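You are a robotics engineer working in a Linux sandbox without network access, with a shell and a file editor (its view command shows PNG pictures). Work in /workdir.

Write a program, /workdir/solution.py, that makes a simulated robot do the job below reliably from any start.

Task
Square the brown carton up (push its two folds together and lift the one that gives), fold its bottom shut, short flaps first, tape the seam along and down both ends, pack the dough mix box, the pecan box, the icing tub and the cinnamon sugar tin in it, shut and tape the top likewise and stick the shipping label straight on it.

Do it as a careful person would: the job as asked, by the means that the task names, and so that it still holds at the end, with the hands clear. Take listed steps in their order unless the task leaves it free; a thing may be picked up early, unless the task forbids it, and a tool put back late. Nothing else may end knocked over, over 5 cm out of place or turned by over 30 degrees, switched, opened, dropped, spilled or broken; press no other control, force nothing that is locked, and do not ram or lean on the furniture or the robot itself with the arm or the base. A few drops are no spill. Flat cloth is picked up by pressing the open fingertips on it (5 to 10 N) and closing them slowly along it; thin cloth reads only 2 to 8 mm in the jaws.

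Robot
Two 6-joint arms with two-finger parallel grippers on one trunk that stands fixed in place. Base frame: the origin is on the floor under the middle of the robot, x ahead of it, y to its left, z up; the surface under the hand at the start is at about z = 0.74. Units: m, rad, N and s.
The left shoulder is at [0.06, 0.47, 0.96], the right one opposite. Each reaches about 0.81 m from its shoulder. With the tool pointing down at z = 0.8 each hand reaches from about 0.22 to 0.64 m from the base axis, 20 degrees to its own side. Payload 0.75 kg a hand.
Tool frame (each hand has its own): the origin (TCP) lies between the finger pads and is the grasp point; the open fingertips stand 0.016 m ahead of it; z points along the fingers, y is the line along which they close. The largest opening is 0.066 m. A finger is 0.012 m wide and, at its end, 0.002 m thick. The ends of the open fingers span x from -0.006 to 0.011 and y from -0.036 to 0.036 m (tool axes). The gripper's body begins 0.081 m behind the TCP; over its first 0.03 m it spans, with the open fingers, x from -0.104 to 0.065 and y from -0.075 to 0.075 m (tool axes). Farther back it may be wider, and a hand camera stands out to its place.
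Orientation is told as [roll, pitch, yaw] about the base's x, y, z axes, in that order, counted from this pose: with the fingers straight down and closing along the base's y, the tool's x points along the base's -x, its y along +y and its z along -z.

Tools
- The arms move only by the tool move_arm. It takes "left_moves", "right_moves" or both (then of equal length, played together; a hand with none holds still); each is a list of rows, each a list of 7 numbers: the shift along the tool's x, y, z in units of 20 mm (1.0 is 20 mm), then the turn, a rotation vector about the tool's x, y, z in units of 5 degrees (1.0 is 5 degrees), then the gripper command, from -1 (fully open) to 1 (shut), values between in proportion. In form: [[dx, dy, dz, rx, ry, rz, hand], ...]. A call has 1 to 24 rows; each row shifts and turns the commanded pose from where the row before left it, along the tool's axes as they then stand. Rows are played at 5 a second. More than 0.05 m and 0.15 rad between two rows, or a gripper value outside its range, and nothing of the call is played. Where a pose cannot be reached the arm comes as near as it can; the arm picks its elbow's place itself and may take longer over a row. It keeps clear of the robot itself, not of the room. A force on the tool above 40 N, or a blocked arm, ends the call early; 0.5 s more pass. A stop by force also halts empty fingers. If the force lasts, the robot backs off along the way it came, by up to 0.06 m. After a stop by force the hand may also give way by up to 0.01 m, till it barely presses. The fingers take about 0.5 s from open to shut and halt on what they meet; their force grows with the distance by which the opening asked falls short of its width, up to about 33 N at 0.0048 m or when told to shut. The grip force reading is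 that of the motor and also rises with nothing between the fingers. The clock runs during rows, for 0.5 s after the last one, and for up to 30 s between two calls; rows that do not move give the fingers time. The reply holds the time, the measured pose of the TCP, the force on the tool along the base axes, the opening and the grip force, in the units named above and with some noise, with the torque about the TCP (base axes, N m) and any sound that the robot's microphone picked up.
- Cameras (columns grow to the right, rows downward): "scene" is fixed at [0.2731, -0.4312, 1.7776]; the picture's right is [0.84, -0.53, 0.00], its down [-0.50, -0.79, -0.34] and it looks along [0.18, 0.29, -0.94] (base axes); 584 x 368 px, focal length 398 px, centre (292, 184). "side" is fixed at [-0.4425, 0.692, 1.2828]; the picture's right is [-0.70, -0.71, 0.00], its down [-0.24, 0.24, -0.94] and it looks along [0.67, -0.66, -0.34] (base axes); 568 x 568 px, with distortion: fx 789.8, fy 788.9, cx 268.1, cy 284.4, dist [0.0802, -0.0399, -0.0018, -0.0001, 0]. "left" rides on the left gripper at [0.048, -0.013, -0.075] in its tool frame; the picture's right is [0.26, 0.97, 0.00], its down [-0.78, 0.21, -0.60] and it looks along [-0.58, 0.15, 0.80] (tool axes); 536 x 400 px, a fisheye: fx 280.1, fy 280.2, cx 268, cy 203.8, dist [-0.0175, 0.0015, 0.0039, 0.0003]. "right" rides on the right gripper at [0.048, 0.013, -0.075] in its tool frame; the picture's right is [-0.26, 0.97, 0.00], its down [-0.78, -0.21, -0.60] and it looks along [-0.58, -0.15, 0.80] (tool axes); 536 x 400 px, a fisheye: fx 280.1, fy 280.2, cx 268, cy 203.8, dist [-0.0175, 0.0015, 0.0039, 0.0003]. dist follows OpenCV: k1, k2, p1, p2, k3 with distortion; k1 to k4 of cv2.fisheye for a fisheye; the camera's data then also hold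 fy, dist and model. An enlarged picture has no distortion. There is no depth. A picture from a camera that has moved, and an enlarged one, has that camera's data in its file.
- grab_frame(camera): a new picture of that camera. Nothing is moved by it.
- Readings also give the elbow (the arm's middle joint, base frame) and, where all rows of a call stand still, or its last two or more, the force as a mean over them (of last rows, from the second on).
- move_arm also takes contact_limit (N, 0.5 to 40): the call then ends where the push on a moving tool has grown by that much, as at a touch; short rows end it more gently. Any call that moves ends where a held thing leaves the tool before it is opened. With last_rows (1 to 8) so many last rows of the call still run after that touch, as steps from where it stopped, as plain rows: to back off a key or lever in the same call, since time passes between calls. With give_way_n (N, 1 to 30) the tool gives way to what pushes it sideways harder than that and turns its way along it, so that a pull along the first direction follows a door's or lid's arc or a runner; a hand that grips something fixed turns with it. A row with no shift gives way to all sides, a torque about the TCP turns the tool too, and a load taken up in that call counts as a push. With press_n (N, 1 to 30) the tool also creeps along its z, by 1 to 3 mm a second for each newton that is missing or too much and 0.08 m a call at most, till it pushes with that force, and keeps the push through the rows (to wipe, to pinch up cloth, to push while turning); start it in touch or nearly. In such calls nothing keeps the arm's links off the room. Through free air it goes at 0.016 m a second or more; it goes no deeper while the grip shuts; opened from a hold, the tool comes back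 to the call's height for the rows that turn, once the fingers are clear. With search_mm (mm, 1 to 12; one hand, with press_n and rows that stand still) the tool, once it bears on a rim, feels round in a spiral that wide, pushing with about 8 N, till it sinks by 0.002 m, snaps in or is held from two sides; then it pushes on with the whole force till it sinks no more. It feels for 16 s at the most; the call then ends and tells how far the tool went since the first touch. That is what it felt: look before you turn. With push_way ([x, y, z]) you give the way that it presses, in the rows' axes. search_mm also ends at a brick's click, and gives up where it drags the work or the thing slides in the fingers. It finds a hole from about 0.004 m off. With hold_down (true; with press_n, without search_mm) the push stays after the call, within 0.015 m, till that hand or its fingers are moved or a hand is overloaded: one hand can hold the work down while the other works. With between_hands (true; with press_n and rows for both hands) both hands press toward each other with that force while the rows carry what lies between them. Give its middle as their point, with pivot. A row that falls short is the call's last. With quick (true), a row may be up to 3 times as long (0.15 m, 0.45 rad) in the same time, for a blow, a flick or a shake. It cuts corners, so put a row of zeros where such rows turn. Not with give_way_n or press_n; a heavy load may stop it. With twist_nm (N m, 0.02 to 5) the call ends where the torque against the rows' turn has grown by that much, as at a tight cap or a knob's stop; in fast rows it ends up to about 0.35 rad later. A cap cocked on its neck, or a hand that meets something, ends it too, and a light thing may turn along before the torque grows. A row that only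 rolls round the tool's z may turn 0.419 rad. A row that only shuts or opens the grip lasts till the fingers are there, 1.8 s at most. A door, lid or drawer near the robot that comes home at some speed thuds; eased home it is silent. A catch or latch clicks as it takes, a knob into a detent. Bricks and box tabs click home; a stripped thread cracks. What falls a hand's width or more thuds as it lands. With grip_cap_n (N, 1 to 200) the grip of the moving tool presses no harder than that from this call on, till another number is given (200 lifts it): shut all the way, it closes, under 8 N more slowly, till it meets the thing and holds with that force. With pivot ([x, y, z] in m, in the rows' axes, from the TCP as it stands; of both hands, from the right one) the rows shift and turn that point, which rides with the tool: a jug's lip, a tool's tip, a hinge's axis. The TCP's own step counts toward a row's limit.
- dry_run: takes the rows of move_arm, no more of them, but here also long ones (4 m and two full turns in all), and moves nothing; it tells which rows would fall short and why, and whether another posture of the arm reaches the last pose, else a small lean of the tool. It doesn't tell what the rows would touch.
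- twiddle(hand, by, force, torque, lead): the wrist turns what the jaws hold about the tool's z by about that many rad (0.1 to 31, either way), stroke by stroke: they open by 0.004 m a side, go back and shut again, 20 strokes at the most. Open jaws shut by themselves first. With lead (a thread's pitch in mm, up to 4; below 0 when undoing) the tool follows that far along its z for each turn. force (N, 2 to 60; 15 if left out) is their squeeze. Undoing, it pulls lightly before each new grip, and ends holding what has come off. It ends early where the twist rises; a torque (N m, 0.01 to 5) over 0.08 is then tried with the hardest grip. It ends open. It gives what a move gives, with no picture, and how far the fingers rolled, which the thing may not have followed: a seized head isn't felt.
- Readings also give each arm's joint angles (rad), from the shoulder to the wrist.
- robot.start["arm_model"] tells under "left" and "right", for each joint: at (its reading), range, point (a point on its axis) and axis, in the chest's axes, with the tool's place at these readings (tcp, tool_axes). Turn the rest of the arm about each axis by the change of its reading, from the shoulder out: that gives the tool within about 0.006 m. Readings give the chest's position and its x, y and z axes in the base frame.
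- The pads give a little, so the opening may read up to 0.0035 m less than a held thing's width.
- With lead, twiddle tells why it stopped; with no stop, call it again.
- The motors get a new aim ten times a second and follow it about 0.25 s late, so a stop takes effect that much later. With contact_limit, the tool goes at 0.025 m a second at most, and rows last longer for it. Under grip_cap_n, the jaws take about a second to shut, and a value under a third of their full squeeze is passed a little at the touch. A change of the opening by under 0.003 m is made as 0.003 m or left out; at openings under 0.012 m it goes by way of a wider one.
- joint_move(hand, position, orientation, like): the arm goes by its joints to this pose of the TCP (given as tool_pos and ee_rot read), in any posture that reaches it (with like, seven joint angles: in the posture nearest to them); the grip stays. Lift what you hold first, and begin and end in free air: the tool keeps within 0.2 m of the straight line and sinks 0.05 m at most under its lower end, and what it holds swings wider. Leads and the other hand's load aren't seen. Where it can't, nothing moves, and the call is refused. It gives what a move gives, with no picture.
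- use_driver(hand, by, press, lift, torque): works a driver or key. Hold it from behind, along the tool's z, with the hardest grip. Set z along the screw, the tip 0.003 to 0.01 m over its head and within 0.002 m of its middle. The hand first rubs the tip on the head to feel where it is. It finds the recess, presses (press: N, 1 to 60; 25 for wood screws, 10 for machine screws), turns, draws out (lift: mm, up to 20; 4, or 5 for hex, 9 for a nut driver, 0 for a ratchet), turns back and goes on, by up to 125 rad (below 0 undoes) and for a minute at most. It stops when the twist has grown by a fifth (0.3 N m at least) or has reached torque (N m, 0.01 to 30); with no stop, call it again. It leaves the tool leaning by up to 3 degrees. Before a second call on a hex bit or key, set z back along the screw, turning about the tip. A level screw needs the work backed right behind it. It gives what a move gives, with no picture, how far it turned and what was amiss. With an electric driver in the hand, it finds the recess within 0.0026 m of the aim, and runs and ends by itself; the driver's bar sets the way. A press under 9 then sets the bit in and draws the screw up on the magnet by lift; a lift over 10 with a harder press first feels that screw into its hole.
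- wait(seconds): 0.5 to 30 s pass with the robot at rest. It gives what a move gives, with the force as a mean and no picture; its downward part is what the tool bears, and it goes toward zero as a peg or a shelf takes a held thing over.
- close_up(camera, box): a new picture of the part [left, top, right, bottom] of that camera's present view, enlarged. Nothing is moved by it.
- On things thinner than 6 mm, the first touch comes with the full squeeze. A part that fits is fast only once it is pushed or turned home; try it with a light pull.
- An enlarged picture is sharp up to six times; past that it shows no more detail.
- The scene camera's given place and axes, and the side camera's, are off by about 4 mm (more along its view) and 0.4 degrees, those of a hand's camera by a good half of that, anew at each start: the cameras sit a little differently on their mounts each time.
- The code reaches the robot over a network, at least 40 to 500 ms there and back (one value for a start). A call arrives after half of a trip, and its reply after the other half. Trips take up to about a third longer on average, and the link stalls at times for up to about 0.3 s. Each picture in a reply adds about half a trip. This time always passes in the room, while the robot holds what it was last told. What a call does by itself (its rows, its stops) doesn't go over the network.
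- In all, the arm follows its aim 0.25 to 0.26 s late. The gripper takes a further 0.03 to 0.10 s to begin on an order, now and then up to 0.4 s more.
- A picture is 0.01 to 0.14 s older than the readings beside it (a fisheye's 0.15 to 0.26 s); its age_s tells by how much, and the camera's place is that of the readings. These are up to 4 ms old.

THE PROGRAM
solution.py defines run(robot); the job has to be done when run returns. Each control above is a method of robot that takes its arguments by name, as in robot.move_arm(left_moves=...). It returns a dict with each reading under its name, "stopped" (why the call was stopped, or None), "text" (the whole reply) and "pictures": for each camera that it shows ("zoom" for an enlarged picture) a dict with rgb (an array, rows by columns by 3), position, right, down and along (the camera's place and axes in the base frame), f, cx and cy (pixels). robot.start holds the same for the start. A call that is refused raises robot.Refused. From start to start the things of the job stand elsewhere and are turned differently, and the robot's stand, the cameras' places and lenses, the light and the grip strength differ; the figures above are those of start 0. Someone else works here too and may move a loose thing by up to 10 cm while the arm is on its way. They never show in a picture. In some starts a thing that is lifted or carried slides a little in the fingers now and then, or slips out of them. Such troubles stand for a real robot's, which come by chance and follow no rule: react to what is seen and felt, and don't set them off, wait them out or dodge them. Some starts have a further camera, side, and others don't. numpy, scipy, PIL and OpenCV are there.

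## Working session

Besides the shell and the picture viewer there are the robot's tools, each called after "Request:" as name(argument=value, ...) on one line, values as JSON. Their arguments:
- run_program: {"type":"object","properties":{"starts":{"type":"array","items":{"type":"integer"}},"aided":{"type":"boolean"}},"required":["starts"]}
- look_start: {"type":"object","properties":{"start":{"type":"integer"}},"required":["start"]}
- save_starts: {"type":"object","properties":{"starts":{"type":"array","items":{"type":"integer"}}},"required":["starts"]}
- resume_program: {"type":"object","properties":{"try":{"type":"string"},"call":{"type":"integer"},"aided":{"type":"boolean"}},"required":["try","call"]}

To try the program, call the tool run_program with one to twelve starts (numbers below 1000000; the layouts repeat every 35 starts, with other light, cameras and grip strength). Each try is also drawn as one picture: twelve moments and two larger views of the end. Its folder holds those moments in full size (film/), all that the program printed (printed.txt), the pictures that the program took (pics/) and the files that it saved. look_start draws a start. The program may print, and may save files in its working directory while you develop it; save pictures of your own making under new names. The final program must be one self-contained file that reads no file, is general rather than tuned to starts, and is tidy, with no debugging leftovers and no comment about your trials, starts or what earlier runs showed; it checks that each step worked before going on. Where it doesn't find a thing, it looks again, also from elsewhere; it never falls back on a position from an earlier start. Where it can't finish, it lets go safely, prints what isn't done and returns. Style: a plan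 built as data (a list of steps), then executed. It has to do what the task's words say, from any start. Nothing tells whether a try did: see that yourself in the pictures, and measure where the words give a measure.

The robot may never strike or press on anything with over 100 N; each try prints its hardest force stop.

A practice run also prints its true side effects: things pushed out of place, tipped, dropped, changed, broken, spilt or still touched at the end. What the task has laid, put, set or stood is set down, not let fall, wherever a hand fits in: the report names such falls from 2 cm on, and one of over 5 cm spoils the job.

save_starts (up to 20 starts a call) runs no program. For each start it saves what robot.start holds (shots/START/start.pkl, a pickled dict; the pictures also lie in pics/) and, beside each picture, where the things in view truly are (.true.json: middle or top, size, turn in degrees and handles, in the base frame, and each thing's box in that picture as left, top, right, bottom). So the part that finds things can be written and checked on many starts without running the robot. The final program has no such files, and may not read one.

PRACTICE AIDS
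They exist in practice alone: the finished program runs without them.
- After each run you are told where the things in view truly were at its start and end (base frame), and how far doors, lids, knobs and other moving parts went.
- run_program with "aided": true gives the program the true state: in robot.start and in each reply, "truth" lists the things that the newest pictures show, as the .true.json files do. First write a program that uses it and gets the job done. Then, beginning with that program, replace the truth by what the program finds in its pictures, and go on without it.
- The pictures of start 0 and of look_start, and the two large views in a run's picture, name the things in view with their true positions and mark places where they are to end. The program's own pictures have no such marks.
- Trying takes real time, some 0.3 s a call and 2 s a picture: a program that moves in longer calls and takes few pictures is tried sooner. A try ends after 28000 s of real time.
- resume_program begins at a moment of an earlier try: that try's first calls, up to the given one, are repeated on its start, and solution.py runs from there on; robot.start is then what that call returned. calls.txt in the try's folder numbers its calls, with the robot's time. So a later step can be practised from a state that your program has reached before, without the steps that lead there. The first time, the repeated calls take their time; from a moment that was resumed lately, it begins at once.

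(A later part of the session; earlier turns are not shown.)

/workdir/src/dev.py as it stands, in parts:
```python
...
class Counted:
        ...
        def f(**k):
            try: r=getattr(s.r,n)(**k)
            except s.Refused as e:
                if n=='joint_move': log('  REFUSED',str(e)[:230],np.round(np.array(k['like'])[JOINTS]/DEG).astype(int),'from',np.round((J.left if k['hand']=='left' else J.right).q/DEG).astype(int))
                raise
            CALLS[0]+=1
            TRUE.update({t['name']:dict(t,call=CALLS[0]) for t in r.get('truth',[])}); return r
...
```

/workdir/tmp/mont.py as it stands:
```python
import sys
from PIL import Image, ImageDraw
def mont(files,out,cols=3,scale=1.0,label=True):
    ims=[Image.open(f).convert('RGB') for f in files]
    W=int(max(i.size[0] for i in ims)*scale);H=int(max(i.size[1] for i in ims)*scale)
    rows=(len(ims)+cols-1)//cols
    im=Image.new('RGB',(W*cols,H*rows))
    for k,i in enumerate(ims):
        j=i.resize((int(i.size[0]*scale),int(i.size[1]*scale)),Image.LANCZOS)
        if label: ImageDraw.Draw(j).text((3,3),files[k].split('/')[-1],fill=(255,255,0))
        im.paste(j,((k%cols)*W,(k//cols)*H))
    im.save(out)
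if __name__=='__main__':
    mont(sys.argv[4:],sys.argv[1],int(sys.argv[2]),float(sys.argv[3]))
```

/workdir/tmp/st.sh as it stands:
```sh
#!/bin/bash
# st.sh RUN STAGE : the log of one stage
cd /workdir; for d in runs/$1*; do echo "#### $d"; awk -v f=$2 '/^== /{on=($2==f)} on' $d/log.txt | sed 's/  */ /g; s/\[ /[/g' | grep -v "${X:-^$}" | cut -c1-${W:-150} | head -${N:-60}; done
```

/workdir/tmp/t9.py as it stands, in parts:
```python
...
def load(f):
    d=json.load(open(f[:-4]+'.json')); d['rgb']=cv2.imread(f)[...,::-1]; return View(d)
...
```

```bash
cd /workdir; N=90 W=140 tmp/st.sh 129_start135 18
```

```text
#### runs/129_start135
== 18 tape the top #941
 Carton [0.406 -0.163 50.24 90. 90. 90. 90. ] [0.94 0.01 0.16] | BOX464,-109,800/y-41/t91 Kt89 lw92
gun r (0,0,15) m2.00
gun #962 |l e[-1 -6 15] F[-1 1 16] w65.5 |r e[-1 0 -8] F[13 -9 -2] w21.8 BOX463,-109,801/y-41/t91 GUN-266,-451,213/t4 Kt88 cin20,-30,-67/9 d
tape l (48,45) m1.95 | r (-4,-15,-70) m1.94
-0.136 -0.038 #980 vuz[13 -116 -40] lag[-6 -18 2] w22.7 BOX458,-109,808/y-42/t94 GUN-13,-165,101/t86 Kt85 cin17,-27,-62/13 dou-63,-27,-68/9 
-0.136 -0.038 #981 vuz[13 -112 -39] lag[-6 -8 1] w23.1 *rip BOX457,-109,811/y-42/t95 GUN-13,-159,103/t87 Kt84 cin17,-26,-60/14 dou-64,-26,-6
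-0.136 -0.038 #982 vuz[12 -111 -39] lag[-5 -2 1] w23.1 BOX456,-109,811/y-42/t95 GUN-15,-157,104/t87
-0.136 -0.038 #983 vuz[11 -111 -38] lag[-4 -1 0] w23.1 
-0.136 -0.029 #984 vuz[10 -106 -33] lag[-3 -6 4] w23.7 BOX456,-109,811/y-42/t96 GUN-15,-154,110/t84 cin16,-25,-59/14
-0.136 -0.020 #985 vuz[10 -101 -24] lag[-3 -5 4] w24.4 BOX456,-109,812/y-42/t96 GUN-15,-150,120/t83 Kt83 cin16,-25,-59/15
-0.136 -0.010 #986 vuz[9 -96 -13] lag[-2 -6 3] w24.8 GUN-16,-146,131/t81 ici-51,78,-83/9 pec25,69,-77/9
-0.136 0.000 #987 vuz[8 -93 -4] lag[-1 -5 4] w25.2 BOX455,-109,812/y-42/t96 GUN-17,-142,141/t80 cin16,-25,-58/15 dou-65,-25,-67/12 ici-51,79
-0.136 -0.029 #990 vuz[19 -96 -31] lag[-1 2 2] w25.2 BOX455,-109,813/y-42/t96 GUN-8,-145,112/t81 Kt82 cin15,-25,-58/15
-0.136 -0.020 #991 vuz[17 -92 -24] lag[1 -3 4] w25.4 BOX454,-109,814/y-42/t97 GUN-8,-143,119/t79 cin15,-25,-57/16 dou-66,-24,-67/13 ici-51,7
-0.136 -0.010 #992 vuz[16 -91 -17] lag[2 -2 7] w25.4 GUN-8,-142,127/t79
-0.136 0.000 #993 vuz[17 -88 -6] lag[1 -3 6] w25.6 GUN-8,-139,137/t79
-0.136 -0.029 #996 vuz[-3 -91 -31] lag[-1 2 2] w25.6 GUN-33,-142,111/t79 cin14,-24,-57/16 pec22,70,-77/10
-0.136 -0.020 #997 vuz[-6 -89 -25] lag[2 -2 5] w25.6 BOX453,-109,815/y-42/t97 GUN-33,-140,117/t79 Kt81 cin14,-24,-56/17 dou-66,-23,-66/13 ic
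-0.136 -0.010 #998 vuz[-6 -86 -15] lag[2 -3 5] w25.8 GUN-33,-139,126/t78
-0.136 0.000 #999 vuz[-6 -84 -6] lag[2 -3 6] w25.8 GUN-33,-136,136/t78 dou-66,-23,-66/14 ici-52,80,-85/11
-0.136 -0.029 #1002 vuz[27 -91 -33] lag[2 7 4] w25.4 BOX452,-109,816/y-42/t97 GUN-4,-142,108/t78 Kt80 cin13,-24,-56/17
-0.136 -0.020 #1003 vuz[25 -88 -26] lag[4 -2 6] w25.4 BOX452,-109,817/y-42/t98 GUN-4,-141,114/t77 cin13,-24,-55/18 dou-67,-23,-66/14 ici-52,
-0.136 -0.010 #1004 vuz[25 -86 -18] lag[4 -3 8] w25.6 BOX451,-109,817/y-42/t98 GUN-3,-140,123/t77
-0.136 0.000 #1005 vuz[26 -83 -9] lag[3 -3 9] w25.6 GUN-3,-137,132/t77 cin13,-23,-55/18 dou-67,-23,-66/15 ici-53,80,-86/12
-0.136 -0.029 #1008 vuz[-16 -87 -32] lag[1 3 3] w25.4 BOX452,-110,816/y-42/t98 GUN-50,-139,107/t78 cin13,-24,-55/17 dou-67,-23,-66/14 ici-53
-0.136 -0.020 #1009 vuz[-18 -85 -26] lag[3 -2 6] w25.4 BOX451,-110,817/y-42/t98 GUN-50,-137,114/t77 cin13,-23,-55/18 dou-67,-23,-66/15 ici-5
-0.136 -0.010 #1010 vuz[-18 -82 -17] lag[3 -3 7] w25.4 GUN-50,-136,123/t77
-0.136 0.000 #1011 vuz[-17 -80 -7] lag[2 -3 7] w25.6 GUN-49,-134,132/t76 dou-68,-22,-66/15
-0.136 -0.029 #1014 vuz[5 -87 -32] lag[2 6 3] w25.2 BOX451,-110,818/y-42/t98 GUN-30,-139,106/t76 Kt79
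-0.136 -0.020 #1015 vuz[3 -83 -26] lag[4 -2 6] w25.4 BOX450,-110,818/y-42/t99 GUN-30,-138,113/t76 cin12,-22,-54/19 ici-53,80,-86/13 pec21,71
-0.136 -0.010 #1016 vuz[3 -81 -18] lag[4 -3 8] w25.6 GUN-30,-136,120/t75 dou-68,-21,-66/15 ici-53,80,-87/13
-0.136 0.000 #1017 vuz[3 -78 -8] lag[4 -3 8] w25.6 BOX450,-110,819/y-42/t99 GUN-29,-134,130/t75 dou-68,-21,-66/16
UNF #1017 the tape does not stick @ tape:1876 lay:1853
failed #1018 |l e[-20 -11 12] F[-10 9 30] w65.9 |r e[-5 6 -8] F[9 -6 -11] w25.6 GUN-30,-133,130/t75
 Carton [0.393 -0.169 52.24 90. 90. 90. 90. ] [0.89 0.01 0.02] | BOX451,-110,817/y-42/t98 Kt79 lw92
tape l (48,45) m1.93 | r (-4,-15,-70) m1.99
-0.136 -0.038 #1040 vuz[13 -120 -38] lag[-6 -17 0] w22.9 *rip BOX452,-110,816/y-42/t98 GUN-13,-170,88/t90 Kt80 cin25,-31,-56/17 dou-56,-26,-
-0.136 -0.038 #1041 vuz[13 -116 -38] lag[-6 -7 0] w23.1 GUN-13,-165,89/t89
-0.136 -0.038 #1042 vuz[10 -115 -37] lag[-3 -3 -1] w23.3 GUN-16,-163,91/t89
-0.136 -0.038 #1043 vuz[11 -114 -37] lag[-4 -1 -1] w23.3 GUN-15,-163,91/t89
-0.136 -0.029 #1044 vuz[8 -110 -31] lag[-1 -5 2] w23.9 GUN-17,-160,97/t87
-0.136 -0.020 #1045 vuz[9 -105 -22] lag[-2 -6 2] w24.6 GUN-16,-157,106/t86
-0.136 -0.010 #1046 vuz[9 -99 -13] lag[-2 -7 3] w25.0 GUN-16,-153,116/t84 ici-37,75,-85/12 pec37,62,-77/12
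-0.136 0.000 #1047 vuz[9 -95 -3] lag[-2 -6 3] w25.4 GUN-16,-150,126/t83 ici-37,75,-86/12
-0.136 -0.029 #1050 vuz[20 -97 -29] lag[-2 1 0] w25.6 BOX451,-110,817/y-42/t98 GUN-9,-152,98/t82 cin24,-30,-56/17 pec37,63,-77/12
-0.136 -0.020 #1051 vuz[17 -95 -25] lag[1 -2 5] w25.8 GUN-11,-150,102/t81 Kt79 cin24,-30,-55/18 dou-57,-25,-67/15
-0.136 -0.010 #1052 vuz[17 -92 -16] lag[1 -3 6] w26.0 GUN-11,-148,111/t81
-0.136 0.000 #1053 vuz[16 -90 -8] lag[2 -3 8] w26.0 BOX450,-110,818/y-42/t98 GUN-11,-147,120/t80 cin23,-29,-55/18 ici-37,75,-87/13 pec36,63,
-0.136 -0.029 #1056 vuz[-3 -91 -31] lag[-1 1 2] w25.6 GUN-36,-147,95/t79
-0.136 -0.020 #1057 vuz[-7 -89 -26] lag[3 -2 6] w25.6 BOX450,-111,819/y-42/t99 GUN-38,-145,100/t79 cin23,-29,-54/19 dou-57,-25,-67/16 ici-38
-0.136 -0.010 #1058 vuz[-6 -86 -15] lag[2 -3 5] w25.8 BOX449,-111,819/y-43/t99 GUN-37,-143,111/t78 Kt78
-0.136 0.000 #1059 vuz[-6 -83 -6] lag[2 -4 6] w25.8 GUN-38,-141,121/t78 cin23,-28,-54/19
-0.136 -0.029 #1062 vuz[26 -91 -32] lag[3 7 3] w25.4 BOX449,-111,820/y-43/t99 GUN-11,-147,95/t77 dou-58,-24,-67/16 ici-39,76,-88/14 pec35,63
-0.136 -0.020 #1063 vuz[25 -87 -26] lag[4 -2 6] w25.6 BOX448,-111,820/y-43/t100 GUN-11,-145,101/t76 cin22,-28,-53/20 dou-58,-24,-67/17 pec35
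-0.136 -0.010 #1064 vuz[26 -85 -17] lag[3 -3 7] w25.6 BOX448,-111,821/y-43/t100 GUN-10,-144,109/t75 Kt77 dou-59,-23,-67/17 ici-39,76,-89/15 
-0.136 0.000 #1065 vuz[25 -82 -8] lag[4 -3 8] w25.6 BOX447,-111,821/y-43/t100 GUN-10,-141,119/t75 cin22,-28,-52/20
-0.136 -0.029 #1068 vuz[-15 -84 -32] lag[0 2 3] w25.2 BOX448,-111,821/y-43/t100 GUN-54,-141,94/t75 cin21,-28,-53/20 ici-39,76,-89/14 pec35,6
-0.136 -0.020 #1069 vuz[-17 -81 -25] lag[2 -3 5] w25.2 BOX447,-111,821/y-43/t100 GUN-56,-139,101/t74 cin21,-27,-52/20 ici-39,76,-89/15 pec35
-0.136 -0.010 #1070 vuz[-17 -78 -16] lag[2 -3 6] w25.2 GUN-56,-137,110/t74
-0.136 0.000 #1071 vuz[-18 -76 -7] lag[3 -3 7] w25.2 GUN-57,-134,119/t74 dou-59,-22,-67/18
-0.136 -0.029 #1074 vuz[6 -84 -31] lag[1 7 2] w25.2 BOX446,-111,822/y-43/t100 GUN-38,-141,94/t74 Kt76 cin21,-27,-52/21 dou-60,-23,-67/18 ici
-0.136 -0.020 #1075 vuz[4 -78 -24] lag[3 -4 4] w25.4 BOX445,-111,823/y-43/t101 GUN-39,-138,101/t72 Kt75 cin20,-27,-51/22 dou-61,-22,-67/19 i
-0.136 -0.010 #1076 vuz[3 -75 -17] lag[4 -4 7] w25.4 BOX445,-111,824/y-43/t101 GUN-38,-136,108/t72 cin20,-26,-51/22 ici-40,77,-91/17 pec34,6
-0.136 0.000 #1077 vuz[2 -72 -8] lag[5 -4 8] w25.6 BOX444,-111,824/y-43/t101 GUN-38,-134,118/t71 cin20,-26,-50/22 dou-61,-21,-67/19
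UNF #1077 the tape does not stick @ tape:1876 lay:1853
failed #1078 |l e[-27 -12 11] F[-13 12 31] w65.9 |r e[-5 5 -7] F[7 -6 -13] w25.6 
 Carton [0.39 -0.174 52.24 90. 90. 90. 90. ] [0.89 0.02 0.02] | BOX446,-112,823/y-43/t101 Kt76 lw92
tape l (48,45) m1.92 | r (-4,-15,-70) m1.99
-0.136 -0.038 #1100 vuz[13 -120 -38] lag[-6 -20 0] w22.7 BOX447,-112,821/y-43/t100 GUN-12,-173,73/t91 Kt76 cin26,-26,-53/20 dou-56,-20,-67/1
-0.136 -0.038 #1101 vuz[10 -114 -42] lag[-3 -10 4] w22.9 *rip BOX447,-112,822/y-43/t100 GUN-14,-166,70/t91 cin26,-26,-52/20 dou-56,-20,-67/1
-0.136 -0.038 #1102 vuz[10 -110 -42] lag[-3 -6 4] w23.5 BOX446,-112,822/y-43/t100 GUN-14,-163,71/t90 cin25,-25,-52/21 ici-35,79,-90/15 pec39
-0.136 -0.038 #1103 vuz[9 -109 -41] lag[-2 -2 3] w23.5 BOX445,-112,823/y-43/t101 GUN-15,-161,73/t90 ici-35,79,-90/16 pec39,65,-78/16
-0.136 -0.029 #1104 vuz[4 -107 -36] lag[3 -2 7] w23.5 BOX442,-112,826/y-44/t102 GUN-18,-159,78/t89 Kt73 cin17,-17,-52/24 dou-57,-18,-67/21 i
-0.136 -0.020 #1105 vuz[3 -103 -27] lag[4 -4 7] w23.5 BOX435,-112,832/y-44/t105 GUN-18,-157,87/t89 Kt70 cin-11,15,-67/23 dou-62,-12,-69/25 i
-0.136 -0.010 #1106 vuz[4 -99 -18] lag[3 -5 8] w23.9 BOX428,-112,837/y-45/t108 GUN-18,-153,96/t88 Kt66 cin-14,19,-67/27 dou-64,-9,-70/29 ici
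-0.136 0.000 #1107 vuz[5 -91 -6] lag[2 -9 6] w24.4 BOX418,-112,843/y-47/t111 GUN-18,-147,108/t87 Kt63 cin-16,22,-67/33 dou-67,-6,-71/35 ici-
-0.136 -0.029 #1110 vuz[19 -96 -30] lag[-1 3 1] w23.3 BOX417,-113,843/y-47/t112 GUN-8,-148,81/t90 cin-17,22,-67/34 dou-67,-5,-71/36 ici-48,9
-0.136 -0.020 #1111 vuz[16 -92 -23] lag[2 -3 3] w23.3 BOX411,-113,846/y-48/t114 GUN-10,-144,87/t89 Kt61 cin-18,24,-67/37 dou-68,-4,-71/39 ic
-0.136 -0.010 #1112 vuz[15 -87 -16] lag[3 -6 6] w23.3 BOX405,-113,848/y-50/t115 Fb90 GUN-11,-141,95/t89 Kt60 cin-20,26,-67/40 dou-70,-2,-72/
-0.136 0.000 #1113 vuz[19 -76 -4] lag[-1 -12 4] w23.3 BOX392,-113,852/y-53/t119 GUN-8,-131,106/t89 Kt58 cin-22,30,-68/46 dou-72,1,-74/49 ici
-0.136 -0.029 #1116 vuz[-9 -66 -49] lag[5 -13 20] w21.8 BOX482,-241,57/y-111/t90 FEED671,78/y-95 GUN-31,-115,56/t91 cin-96,-118,-809/0 dou-7
-0.136 -0.020 #1117 vuz[-13 -53 -41] lag[9 -16 21] w21.8 GUN-33,-102,63/t90
-0.136 -0.010 #1118 vuz[-12 -41 -29] lag[8 -15 19] w21.8 GUN-32,-90,75/t90
-0.136 0.000 #1119 vuz[-13 -27 -20] lag[9 -16 20] w21.8 GUN-33,-77,84/t90
-0.136 -0.029 #1122 vuz[20 -14 -52] lag[9 -16 23] w21.8 FEED671,78/y-95 GUN0,-63,53/t90
-0.136 -0.020 #1123 vuz[16 1 -44] lag[13 -18 24] w21.8 GUN-2,-49,61/t90
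-0.136 -0.010 #1124 vuz[16 16 -34] lag[13 -19 24] w21.8 GUN-2,-34,71/t90
-0.136 0.000 #1125 vuz[16 32 -24] lag[13 -20 24] w21.8 GUN-2,-18,80/t90
-0.136 -0.029 #1128 vuz[-27 41 -50] lag[12 -13 21] w21.8 GUN-46,-8,55/t91
```

```bash
cd /workdir; for d in runs/12[3-9]_*; do [ -f $d/log.txt ] || continue; awk -v d=$d '/edge/{e=$NF} /^== /{s=$2; f=1} /^ +Carton/{ if (s==6||s==7||s==8||s==11||s==12||s==17||s==18){gsub(/\[/," "); if(f||s==6||s==11||s==12) P[s]=sprintf("%d:%.0f,%.0f/%.0f",s,$2*1000,$3*1000,$4); f=0} } END{if(P[6]) print substr(d,6),e,P[6],P[7],P[8],P[11],P[12],P[17],P[18]}' $d/log.txt; done; python3 - <<'P'
import pickle,json,glob
print(len(glob.glob('/workdir/shots/*')))
P
ls runs/129_start135/film | head -20; cat tmp/off.py | head -40; cat tmp/sweep.txt | cut -c1-220 | head -60
```

```text
124_start47 0.225 6:394,-285/130      
124_start58 rb100 6:395,-170/46 7:395,-170/47 8:409,-170/53    
124_start67 rt108 6:401,-172/47 7:401,-172/47 8:419,-175/53 11:397,-175/11 12:391,-172/47 17:394,-172/47 18:394,-172/46
127_start45 0.225 6:402,-175/48      
127_start47 0.225 6:400,-175/46      
127_start48 0.280 6:400,-177/47      
127_start53 0.275 6:390,-180/46      
128_start115 rt106 6:404,-184/48 7:404,-184/49 8:420,-188/54 11:391,-183/48 12:391,-183/47 17:392,-183/46 18:392,-179/46
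128_start125 rt105 6:409,-186/49 7:406,-186/49 8:424,-189/54 11:395,-189/48 12:395,-183/46 17:397,-180/46 18:401,-195/54
128_start128 rb103 6:393,-181/49 7:394,-183/49 8:410,-189/54    
128_start140 rt103 6:395,-185/49 7:395,-185/49 8:409,-186/54 11:390,-186/48 12:390,-181/47 17:390,-181/47 18:400,-191/57
129_start112 rt102 6:441,-178/49 7:440,-178/49 8:454,-177/55 11:436,-180/49 12:432,-171/47 17:432,-171/45 18:430,-166/45
129_start128 rt101 6:395,-184/49 7:394,-184/49 8:408,-191/54 11:391,-184/48 12:391,-184/47 17:391,-184/47 18:391,-179/46
129_start132 rt100 6:436,-175/48 7:440,-176/48 8:453,-183/55 11:434,-181/48 12:434,-176/45 17:436,-176/45 18:436,-176/46
129_start135 rt86 6:429,-179/48 7:439,-174/51 8:450,-179/57 11:420,-179/50 12:400,-179/50 17:389,-164/49 18:406,-163/50
129_start136 rb98 6:431,-179/47 7:429,-178/48 8:451,-184/54    
129_start145 rb97 6:428,-184/48 7:428,-186/48 8:438,-185/52 11:418,-184/48 12:418,-179/46  
35
00_0s.png
01_45s.png
02_91s.png
03_162s.png
04_253s.png
05_377s.png
06_526s.png
07_684s.png
08_843s.png
09_1038s.png
10_1280s.png
11_1549s.png
# offline kinematic run over layouts:  [S='[..]'] [V=1] python3 tmp/off.py 'statements'   (J has the layout's inventory)
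import sys,pickle,os,time
os.chdir('/workdir/tmp'); open('log.txt','w').close()
exec(open(os.environ.get('SOL','../solution.py')).read())
VERB=int(os.environ.get('V',0)); OUT=[]
def log(*a):
    if VERB: print(*a)
    elif a and str(a[0]).startswith('   ') and os.environ.get('WHY'): OUT.append('\n'+' '.join(map(str,a)))
def see(*a,**k): pass
tell=see
if os.environ.get("GOAL"): log=lambda *a: OUT.append(" ".join(map(str,a))) if "goal" in str(a[0]) else None
def note(tag,*ways): OUT.append(tag+' '+','.join('%s%.1f'%(short(w.option),w.merit) for w in ways))
APART=[9,'']
def put(h,pose,q):
    h.goal,h.goal_q,h.p,h.R,h.q=pose,q,pose.p,pose.R,q; h.width=max(0,(1-pose.grip)*0.033)
def play(A,paths,**o):
    A.heard+=' rip'
    for k in range(len(next(iter(paths.values())))):
        for h,P in paths.items():
            q,room=h.chain.nearest(P[k].p,P[k].R,h.q)
            if room<0.02 or abs(q[4])<0.12 or np.abs(q-h.q).max()>0.7: OUT.append('!%s room%.2f q%s'%(h.name[0],room,np.round(q/DEG).astype(int)))
            put(h,P[k],q)
        (a,ra),(b,rb)=(balls(h,h.q,h.width) for h in A.hands)
        d=(np.linalg.norm(a[:,None]-b,axis=-1)-ra[:,None]-rb).min()
        if d<APART[0]: APART[:]=d,' '.join('%s:%d'%(f.name,f.lineno) for f in traceback.extract_stack()[2:5])
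def jump(A,h,q):
    p,R,_,_=h.chain.forward(q); put(h,Pose(p,R,h.goal.grip),q); return True
def feel(A,h,w,m,*a,**k):
    d=min(m*0.42,max(0,tip(h)[2]-TABLE)) if w[2]<0 else m*0.42
    A.go(h,h.goal.but(w*d)); return d
_rip=Job.go
Arms.play=play; Arms.jump=jump; Arms.take=lambda A,r:None; Arms.wait=lambda *a:None; Arms.feel=feel
class Rb:
    start=pickle.load(open('../shots/24/start.pkl','rb'))
    def wait(**k): pass
Cameras.look=lambda *a,**k:None
def watch(E,point,radius,free):
    E.park(*free)
    for h in free: E.peek(h,point,0.46,h.side*vec(130,115,145))
Eyes.watch=watch; Job.check_grip=lambda *a:None
rng=np.random.default_rng(s); J.attempt=0
def stage(tag,f):
    n=len(OUT); APART[:]=9,''
    try: f(); ms=[float(x) for o in OUT[n:] if o[0]!='!' for x in __import__('re').findall(r'\)(-?\d\.\d)',o)]; bad=[o for o in OUT[n:] if o[0]=="!" and tag!="tape"]; r=('%s%.1f'%(tag,min(ms)) if ms and min(ms)<0.8 else 
    except Unfinished as e: r=tag+' UNF '+str(e)[:30]
    del OUT[n:]
    if r: OUT.append(r)
def reset():
    J.holding_shut=J.taped=False; J.gun_place=None
    for h in J.arms.hands: h.carry(); put(h,Pose(*h.chain.forward(PARK)[:2],OPEN),PARK)
    E.find(GUN)
for rep in range(2):
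    d=(rng.uniform(-0.01,0.03),rng.uniform(-0.015,0.015),rng.uniform(-4,6)); OUT.append('B(%.0f,%.0f,%.0f)'%(d[0]*1000,d[1]*1000,d[2]))
    for g in GOODS: E.note(g,g.waiting,60)
    reset(); stood(0.937,(0,0,0,0),d); J.seen=True
    stage('fold',lambda:(J.fold_short(),J.fold_long())); stage('tape',lambda:(J.fetch_gun(),J.tape(),J.return_gun(),J.check_tape()))
    reset(); stood(0.937,(90,90,90,90),d); J.seen=True
    stage('swivel',J.swivel); stage('tip',J.tip_over); stage('stand',J.stand_up)
    d=(rng.uniform(-0.012,0.012),rng.uniform(-0.012,0.012),rng.uniform(-5,5)); OUT.append('T(%.0f,%.0f,%.0f)'%(d[0]*1000,d[1]*1000,d[2]))
    reset(); stood(0.853,(0,0,0,0),d); J.seen=True
    stage('splay',J.splay)
    for g in GOODS: stage(g.name[:3],lambda:J.pack(g)); J.room.pop(g.name,0); J.right.carry()
    stage('fold',lambda:(J.fold_short(),J.fold_long())); stage('tape',lambda:(J.fetch_gun(),J.tape(),J.return_gun(),J.check_tape()))
    reset(); stood(0.853,(90,90,90,90),d); J.seen=True
    stage('label',lambda:(J.fetch_label(),J.lay_label(),J.smooth_label()))
```

```bash
cd /workdir; for d in runs/128_start1{15,40,25} runs/129_start1{12,32,28,45,35}; do echo $d; grep -A4 '^-0.132 0.018' $d/log.txt | sed 's/  */ /g; s/\[ /[/g; s/BOX.*//; s/GUN.*//; s/ w2[0-9.]*//; s/#[0-9]* vuz//' | awk '{if($1=="--"){print ""} else {$1="";$2=""; printf "%s|",$0}} END{print ""}' | cut -c1-200; done
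```

```text
runs/128_start115
  [8 -103 16] lag[-1 -6 2] *rip|  [7 -95 17] lag[0 -2 2]|  [5 -96 16] lag[2 -1 -2] *rip|  [3 -95 16] lag[4 -1 0]|  [3 -89 16] lag[4 6 0]|
  [7 -107 16] lag[0 -7 2] *rip|  [6 -101 17] lag[1 -1 2]|  [6 -103 16] lag[1 0 -2] *rip|  [2 -102 16] lag[5 0 0]|  [3 -94 16] lag[4 6 0]|
runs/128_start140
  [14 -93 16] lag[-7 -19 2] *rip|  [8 -98 15] lag[-1 -2 4] *rip|  [5 -101 14] lag[2 1 0]|  [5 -101 14] lag[2 1 0]|  [3 -94 14] lag[4 8 0]|
  [9 -103 16] lag[-2 -11 2] *rip|  [7 -100 15] lag[0 -1 4]|  [5 -103 15] lag[2 2 -1]|  [5 -103 15] lag[2 2 0]|  [1 -95 15] lag[6 8 0] *rip|
runs/128_start125
  [11 -94 16] lag[-4 -20 2] *rip|  [7 -99 14] lag[0 -2 5]|  [4 -102 13] lag[3 1 1] *rip|  [4 -102 13] lag[3 1 0]|  [2 -96 13] lag[5 9 0]|
  [12 -100 15] lag[-5 -17 3] *rip|  [7 -103 15] lag[0 -1 4]|  [5 -106 14] lag[2 1 0]|  [5 -106 14] lag[2 1 0]|  [3 -97 14] lag[4 7 0] *rip|
runs/129_start112
  [1 -89 16] lag[-5 -19 2] *rip|  [-3 -92 16] lag[-1 -4 3]|  [-5 -95 16] lag[1 -1 -2] *rip|  [-5 -95 16] lag[1 -1 0]|  [-9 -90 16] lag[5 8 0]|
  [9 -95 13] lag[-2 -21 5] *rip|  [5 -102 13] lag[2 -1 6]|  [4 -105 11] lag[3 1 3]|  [6 -106 11] lag[1 2 1]|  [4 -95 11] lag[3 5 0] *rip|
runs/129_start132
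  [13 -90 16] lag[-6 -21 2] *rip|  [7 -96 15] lag[0 -3 4]|  [5 -99 14] lag[2 0 0] *rip|  [5 -99 14] lag[2 0 0]|  [2 -92 14] lag[5 7 0]|
  [10 -97 18] lag[-3 -15 0] *rip|  [7 -98 18] lag[0 -2 1]|  [6 -101 17] lag[1 0 -3] *rip|  [2 -100 17] lag[5 0 -1]|  [3 -92 17] lag[4 5 0]|
runs/129_start128
  [11 -93 15] lag[-4 -19 3] *rip|  [4 -98 14] lag[3 -2 5]|  [4 -100 13] lag[3 1 1] *rip|  [4 -100 13] lag[3 1 0]|  [1 -94 13] lag[6 9 0]|
  [9 -95 17] lag[-2 -20 1] *rip|  [4 -104 15] lag[3 1 4]|  [4 -105 14] lag[3 1 0]|  [4 -105 14] lag[3 2 0]|  [4 -95 14] lag[3 6 0] *rip|
runs/129_start145
  [11 -96 16] lag[-4 -18 2] *rip|  [6 -99 15] lag[1 -3 4]|  [6 -101 15] lag[1 0 -1] *rip|  [5 -101 15] lag[2 -1 0]|  [2 -95 15] lag[5 7 0]|
runs/129_start135
  [7 -106 15] lag[0 6 3] *rip|  [-1 -107 16] lag[8 20 3]|  [5 -93 20] lag[2 6 -6]|  [4 -93 20] lag[3 5 -1]|  [1 -80 19] lag[6 6 0]|
```

```bash
cd /workdir; for d in runs/12[89]_*; do echo $d $(grep -m1 ' cal ' $d/log.txt | sed 's/.*edge//'); done; sed -n 40,90p tmp/off.py | cut -c1-260; cat tmp/pre.txt | cut -c1-260; python3 tmp/mont.py tmp/a.png 2 1 runs/129_start135/film/09_1038s.png runs/129_start135/film/10_1280s.png
```

```text
runs/128_start115 0.225
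runs/128_start125 0.230
runs/128_start128 0.230
runs/128_start135 0.370
runs/128_start140 0.270
runs/128_start145 0.275
runs/129_start112 0.275
runs/129_start128 0.230
runs/129_start132 0.330
runs/129_start135 0.370
runs/129_start136 0.280
runs/129_start145 0.275
Eyes.watch=watch; Job.check_grip=lambda *a:None
def carton(E,free,*priors): E.watch(priors[0].middle(),0.3,free); return copy.copy(priors[0])
Eyes.carton=carton; Eyes.taped=lambda *a:True; Eyes.label=lambda E,e,f,d:(e,f)
def find(E,thing,*a,**k): return E.note(thing,*E.places[thing.name])
Eyes.find=find
def squared():
    J.unfold(); J.box.angle=92; J.park(*J.arms.hands); J.room['carton']=J.box.walls(); OUT.clear(); APART[:]=9,''
def stood(h=0.937,a=(0,0,0,0),d=(0,0,0)): J.model(Carton(vec(*J.place,h)+(*d[:2],0),FACING+d[2],a))
INV=pickle.load(open('inv.pkl','rb'))
for s in eval(os.environ.get('S','range(35)')):
    OUT.clear(); APART[:]=9,''; t=time.time(); J=Job(Rb); E=J.eyes; E.places=dict(INV[s]); E.edge=max(E.places.pop('edge'),E.places['carton'][0][0]-0.21)
    E.places.setdefault('tape gun',None); E.places['tape gun']=E.places['tape gun'] or (vec(0.5,-0.7,TABLE),0)
    E.furnish(); J.park(*J.arms.hands)
    for th in (FLAT,GUN,FEEDER,*GOODS): E.find(th)
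    E.note_board(); foot,facing=E.places["carton"]; J.box=Sleeve(foot+0.085*heading(facing+90),facing,2); J.place=max(0.39,J.box.c[0]-0.08),-0.184
    if not os.environ.get('GOODS'):
        for g in GOODS: E.note(g,g.waiting,60)
    try: exec(sys.argv[1])
    except Unfinished as e: OUT.append('UNF '+str(e))
    print(s,' '.join(OUT)[:int(os.environ.get('W',300))],'|%.0f %s %.0fs'%(APART[0]*1000,APART[1],time.time()-t))
J.floor={J.left:0,J.right:0}; J.seen=True
ws=J.slidings()
if ws: J.box=ws[0].option[1][-1]
try:
    squared(); J.seen=True; J.stand_up(); OUT[:]=[o[-4:] if o[0]!='!' else o for o in OUT]
except Unfinished as e: OUT.append('SQ UNF '+str(e))
```

View /workdir/tmp/a.png

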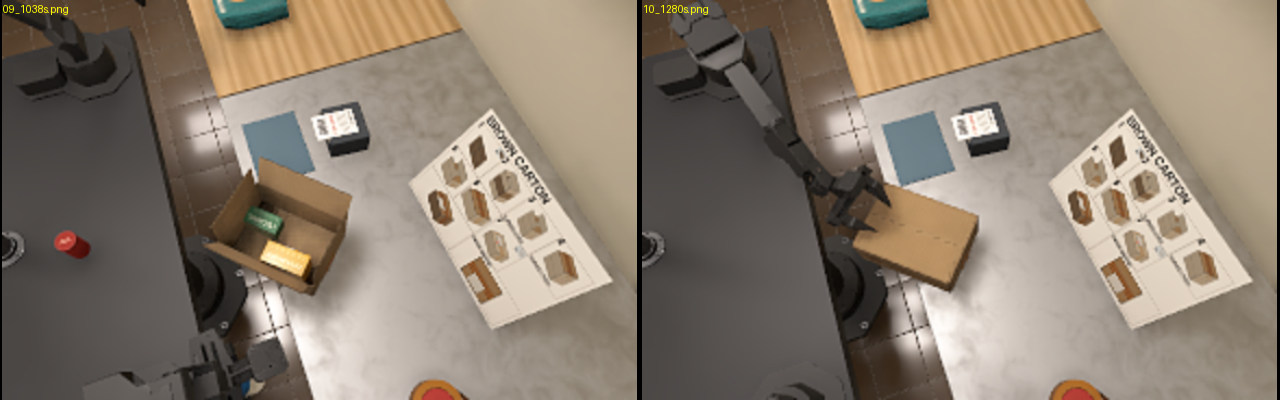

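```bash
cd /workdir; python3 - <<'P'
import pickle,numpy as np
INV=pickle.load(open('tmp/inv.pkl','rb'))
for s in sorted(range(35),key=lambda s:-INV[s]['edge']):
    I=INV[s]; f,a=I['carton']; cx=f[0]+0.085*np.cos(np.radians(a+90))
    print(s,'edge %.3f flat %.3f,%.3f/%.0f cx %.3f place %.3f margin %.3f'%(I['edge'],f[0],f[1],a,cx,max(0.39,cx-0.08),max(0.39,cx-0.08)-I['edge']),'feeder %.2f,%.2f'%tuple(I['label feeder'][0][:2]))
P
```

```text
30 edge 0.375 flat 0.530,-0.280/19 cx 0.503 place 0.423 margin 0.048 feeder 0.67,0.08
19 edge 0.315 flat 0.473,-0.244/-7 cx 0.482 place 0.402 margin 0.087 feeder 0.67,0.11
27 edge 0.315 flat 0.510,-0.120/0 cx 0.510 place 0.430 margin 0.115 feeder 0.64,0.21
9 edge 0.300 flat 0.479,-0.233/5 cx 0.472 place 0.392 margin 0.092 feeder 0.64,0.18
29 edge 0.285 flat 0.464,-0.264/-6 cx 0.473 place 0.393 margin 0.108 feeder 0.57,0.13
34 edge 0.285 flat 0.467,-0.309/5 cx 0.460 place 0.390 margin 0.105 feeder 0.60,0.10
5 edge 0.280 flat 0.483,-0.208/-12 cx 0.501 place 0.421 margin 0.141 feeder 0.59,0.16
13 edge 0.280 flat 0.461,-0.233/13 cx 0.442 place 0.390 margin 0.110 feeder 0.62,0.12
18 edge 0.280 flat 0.442,-0.350/-5 cx 0.449 place 0.390 margin 0.110 feeder 0.60,-0.01
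2 edge 0.270 flat 0.460,-0.270/0 cx 0.460 place 0.390 margin 0.120 feeder 0.59,0.06
4 edge 0.270 flat 0.434,-0.097/-1 cx 0.435 place 0.390 margin 0.120 feeder 0.60,0.28
17 edge 0.270 flat 0.460,-0.170/0 cx 0.460 place 0.390 margin 0.120 feeder 0.59,0.16
22 edge 0.270 flat 0.453,-0.290/22 cx 0.421 place 0.390 margin 0.120 feeder 0.60,0.07
31 edge 0.265 flat 0.527,-0.297/22 cx 0.495 place 0.415 margin 0.150 feeder 0.61,0.03
33 edge 0.265 flat 0.450,-0.212/1 cx 0.449 place 0.390 margin 0.125 feeder 0.59,0.11
3 edge 0.260 flat 0.458,-0.168/1 cx 0.457 place 0.390 margin 0.130 feeder 0.58,0.19
8 edge 0.255 flat 0.446,-0.276/-14 cx 0.467 place 0.390 margin 0.135 feeder 0.62,0.09
0 edge 0.250 flat 0.460,-0.320/0 cx 0.460 place 0.390 margin 0.140 feeder 0.59,0.01
16 edge 0.250 flat 0.444,-0.158/9 cx 0.431 place 0.390 margin 0.140 feeder 0.63,0.17
7 edge 0.245 flat 0.500,-0.238/-11 cx 0.516 place 0.436 margin 0.191 feeder 0.58,0.18
6 edge 0.230 flat 0.410,-0.120/0 cx 0.410 place 0.390 margin 0.160 feeder 0.54,0.21
21 edge 0.230 flat 0.389,-0.143/11 cx 0.373 place 0.390 margin 0.160 feeder 0.55,0.24
1 edge 0.220 flat 0.371,-0.226/-2 cx 0.374 place 0.390 margin 0.170 feeder 0.54,0.05
10 edge 0.220 flat 0.401,-0.269/-36 cx 0.450 place 0.390 margin 0.170 feeder 0.57,0.04
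15 edge 0.220 flat 0.410,-0.270/0 cx 0.410 place 0.390 margin 0.170 feeder 0.54,0.06
20 edge 0.220 flat 0.438,-0.267/5 cx 0.431 place 0.390 margin 0.170 feeder 0.58,0.04
12 edge 0.215 flat 0.431,-0.250/-15 cx 0.453 place 0.390 margin 0.175 feeder 0.54,0.11
14 edge 0.215 flat 0.401,-0.309/17 cx 0.376 place 0.390 margin 0.175 feeder 0.55,0.06
23 edge 0.215 flat 0.412,-0.235/-25 cx 0.448 place 0.390 margin 0.175 feeder 0.57,0.12
24 edge 0.215 flat 0.379,-0.095/-2 cx 0.382 place 0.390 margin 0.175 feeder 0.55,0.17
26 edge 0.210 flat 0.454,-0.192/-8 cx 0.466 place 0.390 margin 0.180 feeder 0.54,0.21
28 edge 0.210 flat 0.416,-0.252/-10 cx 0.431 place 0.390 margin 0.180 feeder 0.56,0.12
11 edge 0.205 flat 0.410,-0.220/0 cx 0.410 place 0.390 margin 0.185 feeder 0.54,0.11
25 edge 0.205 flat 0.385,-0.236/-13 cx 0.404 place 0.390 margin 0.185 feeder 0.54,0.10
32 edge 0.200 flat 0.364,-0.284/5 cx 0.357 place 0.390 margin 0.190 feeder 0.58,0.03
```

```bash
cd /workdir; N=70 W=170 tmp/st.sh 129_start145 5;  N=12 tmp/st.sh 129_start145 15; N=22 W=170 tmp/st.sh 129_start128 5
```

```text
#### runs/129_start145
== 5 square the carton #172
 Sleeve [0.497 -0.123 -11.3 1. ] [0.96 0.03 0.18] | BOX501,-125,742/y-102/t0
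approach l (,(S-53,1,15),-0.1,20,20) m1.51 | r (,(S-53,1,15),0,20,-0) m1.98
 Sleeve [0.497 -0.128 -11.78 1. ] [0.92 0.01 0.07] | BOX501,-125,742/y-102/t0
 floor left -0.4
 floor left -0.3
 floor right 0.3
 floor right 0.2
slid #219 |l e[-6 -4 -1] F[8 -13 -7] w66.0 |r e[-1 8 1] F[-9 -1 3] w66.0 BOX473,-110,742/y-81/t0
 Sleeve [0.468 -0.11 10. 1. ] [0.96 0.03 0.17] | BOX473,-110,742/y-81/t0
 Sleeve [0.471 -0.108 9.18 1. ] [0.96 0.03 0.17] | BOX473,-110,742/y-81/t0
approach l (,(S-22,-19,-5),-0.025,30,0) m1.81 | r (,(S-22,-19,-5),0,20,-0) m1.98
 Sleeve [0.471 -0.111 9.18 1. ] [0.93 0.02 0.06] | BOX473,-110,742/y-81/t0
 floor left -0.2
 floor left -0.1
 floor right 0.2
 floor right 0.1
slid #266 |l e[-1 2 -1] F[-9 16 5] w66.0 |r e[-1 4 1] F[12 -3 -7] w66.0 BOX452,-125,742/y-86/t0
 Sleeve [0.45 -0.125 4. 1. ] [0.96 0.03 0.17] | BOX452,-126,742/y-86/t0
 Sleeve [0.446 -0.126 5.18 1. ] [0.97 0.03 0.17] | BOX452,-126,742/y-86/t0
approach 
approach l (-0.025,S0,0,0,(0,0),24,0) m1.46 | r (-0.025,S0,0,0,(0,0),20) m1.98
 Sleeve [0.446 -0.125 4.7 1. ] [0.91 0.01 0.05] | BOX452,-126,742/y-86/t0
 floor left -0.1
 floor left -0.1
 floor right 0.3
 floor right 0.1
pushed #316 |l e[-1 -1 1] F[8 8 8] w66.0 |r e[-1 3 -1] F[11 -17 -7] w66.0 
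k6 0.0003 #318 |l e[-2 0 -3] F[15 -1 -3] w66.0 |r e[2 -4 1] F[1 -18 -4] w66.0 BOX452,-122,762/y-85/t10
UNF #319 the fold does not give @ unfold:1373
failed #321 |l e[0 2 1] F[-7 12 6] w66.0 |r e[-2 3 0] F[0 -2 4] w66.0 BOX452,-124,742/y-86/t0
 Sleeve [0.449 -0.123 4.22 1. ] [0.96 0.03 0.17] | BOX452,-124,742/y-86/t0
approach 
approach l (-0.025,S0,0,0,(0,0),24,0) m1.44 | r (-0.025,S0,0,0,(0,0),20) m1.98
 Sleeve [0.45 -0.124 3.74 1. ] [0.91 0.01 0.05] | BOX452,-124,742/y-86/t0
 floor left -0.1
 floor left -0.2
 floor right 0.4
 floor right 0.0
pushed #372 |l e[-1 1 1] F[5 13 9] w66.0 |r e[-3 4 -4] F[3 -18 0] w66.0 BOX453,-121,742/y-86/t0
k6 0.0001 #374 |l e[-4 2 -3] F[11 3 -4] w66.0 |r e[1 -2 -1] F[3 -17 -5] w66.0 BOX452,-117,762/y-86/t9
UNF #375 the fold does not give @ unfold:1373
failed #376 |l e[2 2 1] F[-9 15 8] w66.0 |r e[-1 3 -1] F[1 -1 4] w66.0 BOX455,-121,742/y-86/t0
 Sleeve [0.453 -0.121 3.26 1. ] [0.97 0.02 0.15] | BOX456,-121,742/y-87/t0
approach 
approach l (-0.025,S0,0,0,(0,0),34,0) m1.41 | r (-0.025,S0,0,0,(0,0),20) m1.98
 Sleeve [0.452 -0.121 3.5 1. ] [0.93 0.02 0.06] | BOX456,-121,742/y-87/t0
 floor left 2.6
 floor left 0.3
 floor left 0.0
 floor right 0.3
 floor right 0.2
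pushed #431 |l e[-6 -3 1] F[-3 20 10] w66.0 |r e[4 1 0] F[1 -20 4] w66.0 BOX457,-122,742/y-86/t0
k6 -0.0002 #433 |r e[4 -5 1] F[1 -19 -4] w66.0 BOX456,-119,762/y-86/t10
UNF #434 the fold does not give @ unfold:1373
failed #435 |l e[-1 -2 1] F[-9 14 8] w66.0 |r e[1 0 0] F[2 -4 6] w66.0 BOX459,-123,742/y-87/t0
 Sleeve [0.456 -0.122 3.02 1. ] [0.96 0.03 0.17] | BOX459,-123,742/y-87/t0
approach 
approach l (-0.025,S0,0,0,(0,0),34,0) m1.41 | r (-0.025,S0,0,0,(0,0),20) m1.98
 Sleeve [0.455 -0.124 3.02 1. ] [0.93 0.01 0.07] | BOX459,-123,742/y-87/t0
 floor left 1.3
 floor left 0.0
 floor left 0.1
 floor right 2.3
 floor right 0.1
 floor right 0.0
pushed #494 |l e[-3 -3 1] F[6 14 9] w66.0 |r e[-3 1 0] F[7 -20 -5] w66.0 BOX460,-123,742/y-88/t0
k6 -0.0094 #496 |l e[-5 -2 -3] F[17 -2 -9] w66.0 |r e[1 4 3] F[0 -15 -2] w66.0 BOX460,-122,742/y-87/t0 lw27
k9 -0.0470 #499 |l e[-8 -7 2] F[8 -1 -6] w65.7 |r e[-2 1 -1] F[3 -6 -7] w66.0 BOX457,-124,742/y-87/t0 lw60
held #508 |r e[1 -1 0] F[-3 -4 5] w66.0 BOX455,-118,742/y-87/t0 lw135
#### runs/129_start145
== 15 pack the icing tub #944
 icing tub [0.0825 0.0594 0. ] 0.53 0.43
 icing tub [0.3137 0.4787 0. ] 0.00 0.00
 icing tub [0.0838 0.059 0. ] 0.51 0.49
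 icing tub [0.0956 0.1034 0. ] 0.09 0.89
 icing tub [0.5337 0.4537 0. ] 0.00 0.00
 icing tub [0.0887 0.094 0. ] 0.36 0.69
 icing tub [0.0825 0.0605 0. ] 0.81 0.49
 icing tub [0.3037 0.4787 0. ] 0.00 0.00
 icing tub [0.132 0.1351 0. ] 0.00 0.00
 icing tub [0.0971 0.1032 0. ] 0.09 0.88
 icing tub [0.1987 0.4387 0. ] 0.00 0.00
#### runs/129_start128
== 5 square the carton #171
 Sleeve [0.447 -0.153 -24.3 1. ] [0.96 0.03 0.11] | BOX446,-153,742/y-114/t0
approach l (,(S-71,7,28),-0.1,20,40) m1.39 | r (,(S-71,7,28),0,20,-0) m1.98
 Sleeve [0.449 -0.15 -24.3 1. ] [0.95 0.01 0.05] | BOX446,-153,742/y-114/t0
 floor left -0.8
 floor left -0.1
 floor right 0.0
 floor right -0.3
slid #216 |l e[-6 -1 0] F[-4 10 -1] w66.0 |r e[1 5 0] F[-7 -1 3] w66.0 BOX368,-142,743/y-83/t0
 Sleeve [0.371 -0.142 6.48 1. ] [0.96 0.03 0.1 ] | BOX369,-142,742/y-83/t0
 Sleeve [0.369 -0.142 6.98 1. ] [0.96 0.03 0.1 ] | BOX369,-142,742/y-83/t0
approach 
approach l (0,S0,0,0,(0,0),24,0) m1.94 | r (0,S0,0,0,(0,0),20) m1.98
 Sleeve [0.37 -0.142 6.72 1. ] [0.95 0.01 0.02] | BOX369,-142,742/y-83/t0
 floor left -0.4
 floor left -0.4
 floor right -0.3
 floor right -0.3
pushed #264 |l e[0 2 1] F[-11 33 14] w66.0 |r e[-2 4 -2] F[0 -18 -4] w66.0 BOX368,-139,742/y-83/t0
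k6 -0.0001 #266 |l e[0 3 -3] F[11 1 -3] w66.0 |r e[3 -3 3] F[4 -18 -4] w66.0 BOX369,-137,763/y-83/t10
UNF #267 the fold does not give @ unfold:1373
failed #269 |l e[1 3 1] F[-9 20 6] w66.0 |r e[-2 4 0] F[-1 -3 4] w66.0 BOX369,-139,743/y-83/t0
```

```bash
cd /workdir; ls runs/129_start145/pics | grep png | sed -n '/^09[4-9]/p;/^9[4-9]/p' | head -20; ls runs/129_start145/pics | wc -l; cat src/e2_fit.py | cut -c1-170
```

```text
097_right.png
940_right.png
947_right.png
948_zoom.png
956_zoom.png
958_left.png
972_zoom.png
978_right.png
979_zoom.png
988_zoom.png
990_left.png
494


HUES = {'card': (-72, -42, 0.18, 0.56), 'orange': (-68, -32, 0.56, 3), 'yellow': (-110, -70, 0.45, 3),
        'red': (-32, 15, 0.35, 3), 'green': (-168, -122, 0.22, 3), 'blue': (132, 168, 0.38, 3)}
CROP, PITCH = 256, 0.005


class Palette:
    """Sorts the pixels of one camera by colour, measured against the grey of the table."""

    def __init__(self, views):
        rgb = np.concatenate([view.rgb[::3, ::3].reshape(-1, 3) for view in views])
        rgb = rgb[(rgb[:, 1] > np.median(rgb[:, 1])) & (rgb.max(1) < 250)]
        self.grey = np.zeros(2)
        for near in (0.2, 0.12, 0.06):
            tint = self.tint(rgb)
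            neutral = np.linalg.norm(tint, axis=-1) < near
            self.grey += np.median(tint[neutral], axis=0)
        self.level = np.median(rgb[neutral, 1])
        brightest = np.max([view.rgb.max(-1) for view in views], axis=0)
        self.blind = cv2.dilate((brightest < 0.6 * self.level).astype(np.uint8), np.ones((9, 9))) > 0

    def tint(self, rgb):
        logs = np.log(rgb + 8.0)
        return logs[..., ::2] - logs[..., 1:2] - self.grey

    def sort(self, rgb):
        rgb = cv2.GaussianBlur(rgb.astype(np.float32), (0, 0), 0.7)
        tint, light = self.tint(rgb), rgb.max(-1) / self.level
        hue, depth = np.arctan2(tint[..., 1], tint[..., 0]) / DEG, np.linalg.norm(tint, axis=-1)
        masks = {name: (hue > first) & (hue < last) & (depth > low) & (depth < high) & (light > 0.17)
                 for name, (first, last, low, high) in HUES.items()}
        plain = ~np.any(list(masks.values()), axis=0)
        masks.update(card=masks['card'] & (light > 0.42), pale=plain & (light > 0.68), black=plain & (light < 0.5),
                     plain=plain, glare=rgb.max(-1) > 232)
        return masks


def evidence(view, colours):
    """For each pixel: 1 where it has one of the colours, -1 where bare ground shows, 0 where something may be in front."""
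    masks, glossy = view.masks, not {'card', 'black'} & set(colours)
    wanted = np.any([masks[name] for name in colours], axis=0)
    bare = (masks['pale'] | masks['plain'] & view.fish) & ~masks['glare'] if glossy else masks['pale']
    return wanted.astype(np.float32) - (bare & ~wanted)


class Crop:
    """The evidence of one picture round a point, as a pinhole camera that is aimed there would see it."""

    def __init__(self, view, values, point, radius):
        self.p, self.R = view.p, frame(point - view.p, x=view.R[:, 0])
        self.f = CROP / 2 * np.linalg.norm(point - view.p) / radius
        xy = (np.stack(np.meshgrid(*[np.arange(CROP)] * 2), -1) - CROP / 2) / self.f
        uv = view.project(self.p + np.dstack([xy, np.ones((CROP, CROP))]) @ self.R.T).astype(np.float32)
        self.values = cv2.remap(values, uv, None, cv2.INTER_LINEAR)
        self.ground = view.on_level(uv, TABLE)

    def cover(self, parts, signs=()):
        """The pixels that convex parts cover, each with the sign of the last part there (1 unless given)."""
        mask = np.zeros((CROP, CROP), np.float32)
        seen = (np.concatenate(parts) - self.p) @ self.R
        uv = (16 * (seen[:, :2] / np.maximum(seen[:, 2:], 0.02) * self.f + CROP / 2)).astype(np.int32)
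        first = 0
        for part, sign in itertools.zip_longest(parts, signs, fillvalue=1):
            cv2.fillConvexPoly(mask, cv2.convexHull(uv[first:first + len(part)]), sign, shift=4)
            first += len(part)
        return mask


def fit(crops, shape, guesses, steps, signs=(), pull=0):
    """The numbers for which a shape covers the most evidence, and three shares that tell how well it does.

    These are what the best picture bears out, what all of them gainsay, and the evidence that the shape leaves out.
    A pull keeps numbers that the pictures don't tell at the first guess.
    """
    def merit(x):
        parts = shape(*x)
        return sum(np.vdot(crop.cover(parts, signs), crop.values) for crop in crops) - np.sum(pull * np.abs(x - guesses[0]))

    def climb(x, scales):
        best = merit(x)
        for scale in scales:
            for _ in range(12):
                before = best
                for step in scale * np.vstack([np.diag(steps), -np.diag(steps)]):
                    tried = merit(x + step)
                    if tried > best:
                        x, best = x + step, tried
                if best == before:
                    break
        return x

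    x = climb(max((climb(vec(*guess), (1, 0.5, 0.25)) for guess in guesses), key=merit), (0.12, 0.06, 0.03))
    covers = [crop.cover(shape(*x), signs) for crop in crops]
    covered = [(crop.values * cover)[cover != 0] for crop, cover in zip(crops, covers)]
    every = np.concatenate(covered)
    return (x, max((part > 0.5).sum() / max(1, len(part)) for part in covered), (every < -0.5).sum() / max(1, np.abs(every).sum()),
            1 - (every > 0.5).sum() / max(1, sum((crop.values > 0.5).sum() for crop in crops)))


def votes(views, colours, z, region):
    """A grid of places on a level, within x and y limits, and how much the pictures speak for some colours there."""
    grid = np.stack(np.meshgrid(*(np.arange(*limits, PITCH) for limits in region), z), -1)[:, :, 0]
    return grid, sum(cv2.remap(evidence(view, colours), view.project(grid).astype(np.float32), None, cv2.INTER_LINEAR).clip(-0.3)
                     for view in views)


def spot(views, colours, z, radius, hole, region):
    """The place on a level where the pictures show the most of some colours, in a ring or a disc."""
    grid, counts = votes(views, colours, z, [(low - radius, high + radius) for low, high in region])
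    n = int(radius / PITCH)
    r = PITCH * np.hypot(*np.mgrid[-n:n + 1, -n:n + 1])
    score = cv2.filter2D(counts, -1, np.where(r < hole, -3.0, r < radius))[n:-n, n:-n]
    return grid[n:-n, n:-n].reshape(-1, 3)[cv2.GaussianBlur(score, (0, 0), 1 + n / 4).argmax()]


def laid(blocks, z):
    """The shape of a rigid thing on a level: its parts for a place and a heading."""
    parts = [block.corners() for block in blocks]

    def shape(x, y, facing):
        R = np.array([heading(facing), heading(facing + 90), UP])
        return [part @ R + (x, y, z) for part in parts]
    return shape
```

```bash
cd /workdir; python3 tmp/mont.py tmp/a.png 3 0.8 runs/129_start145/pics/{947_right,948_zoom,978_right}.png
```

```text
(no output)
```

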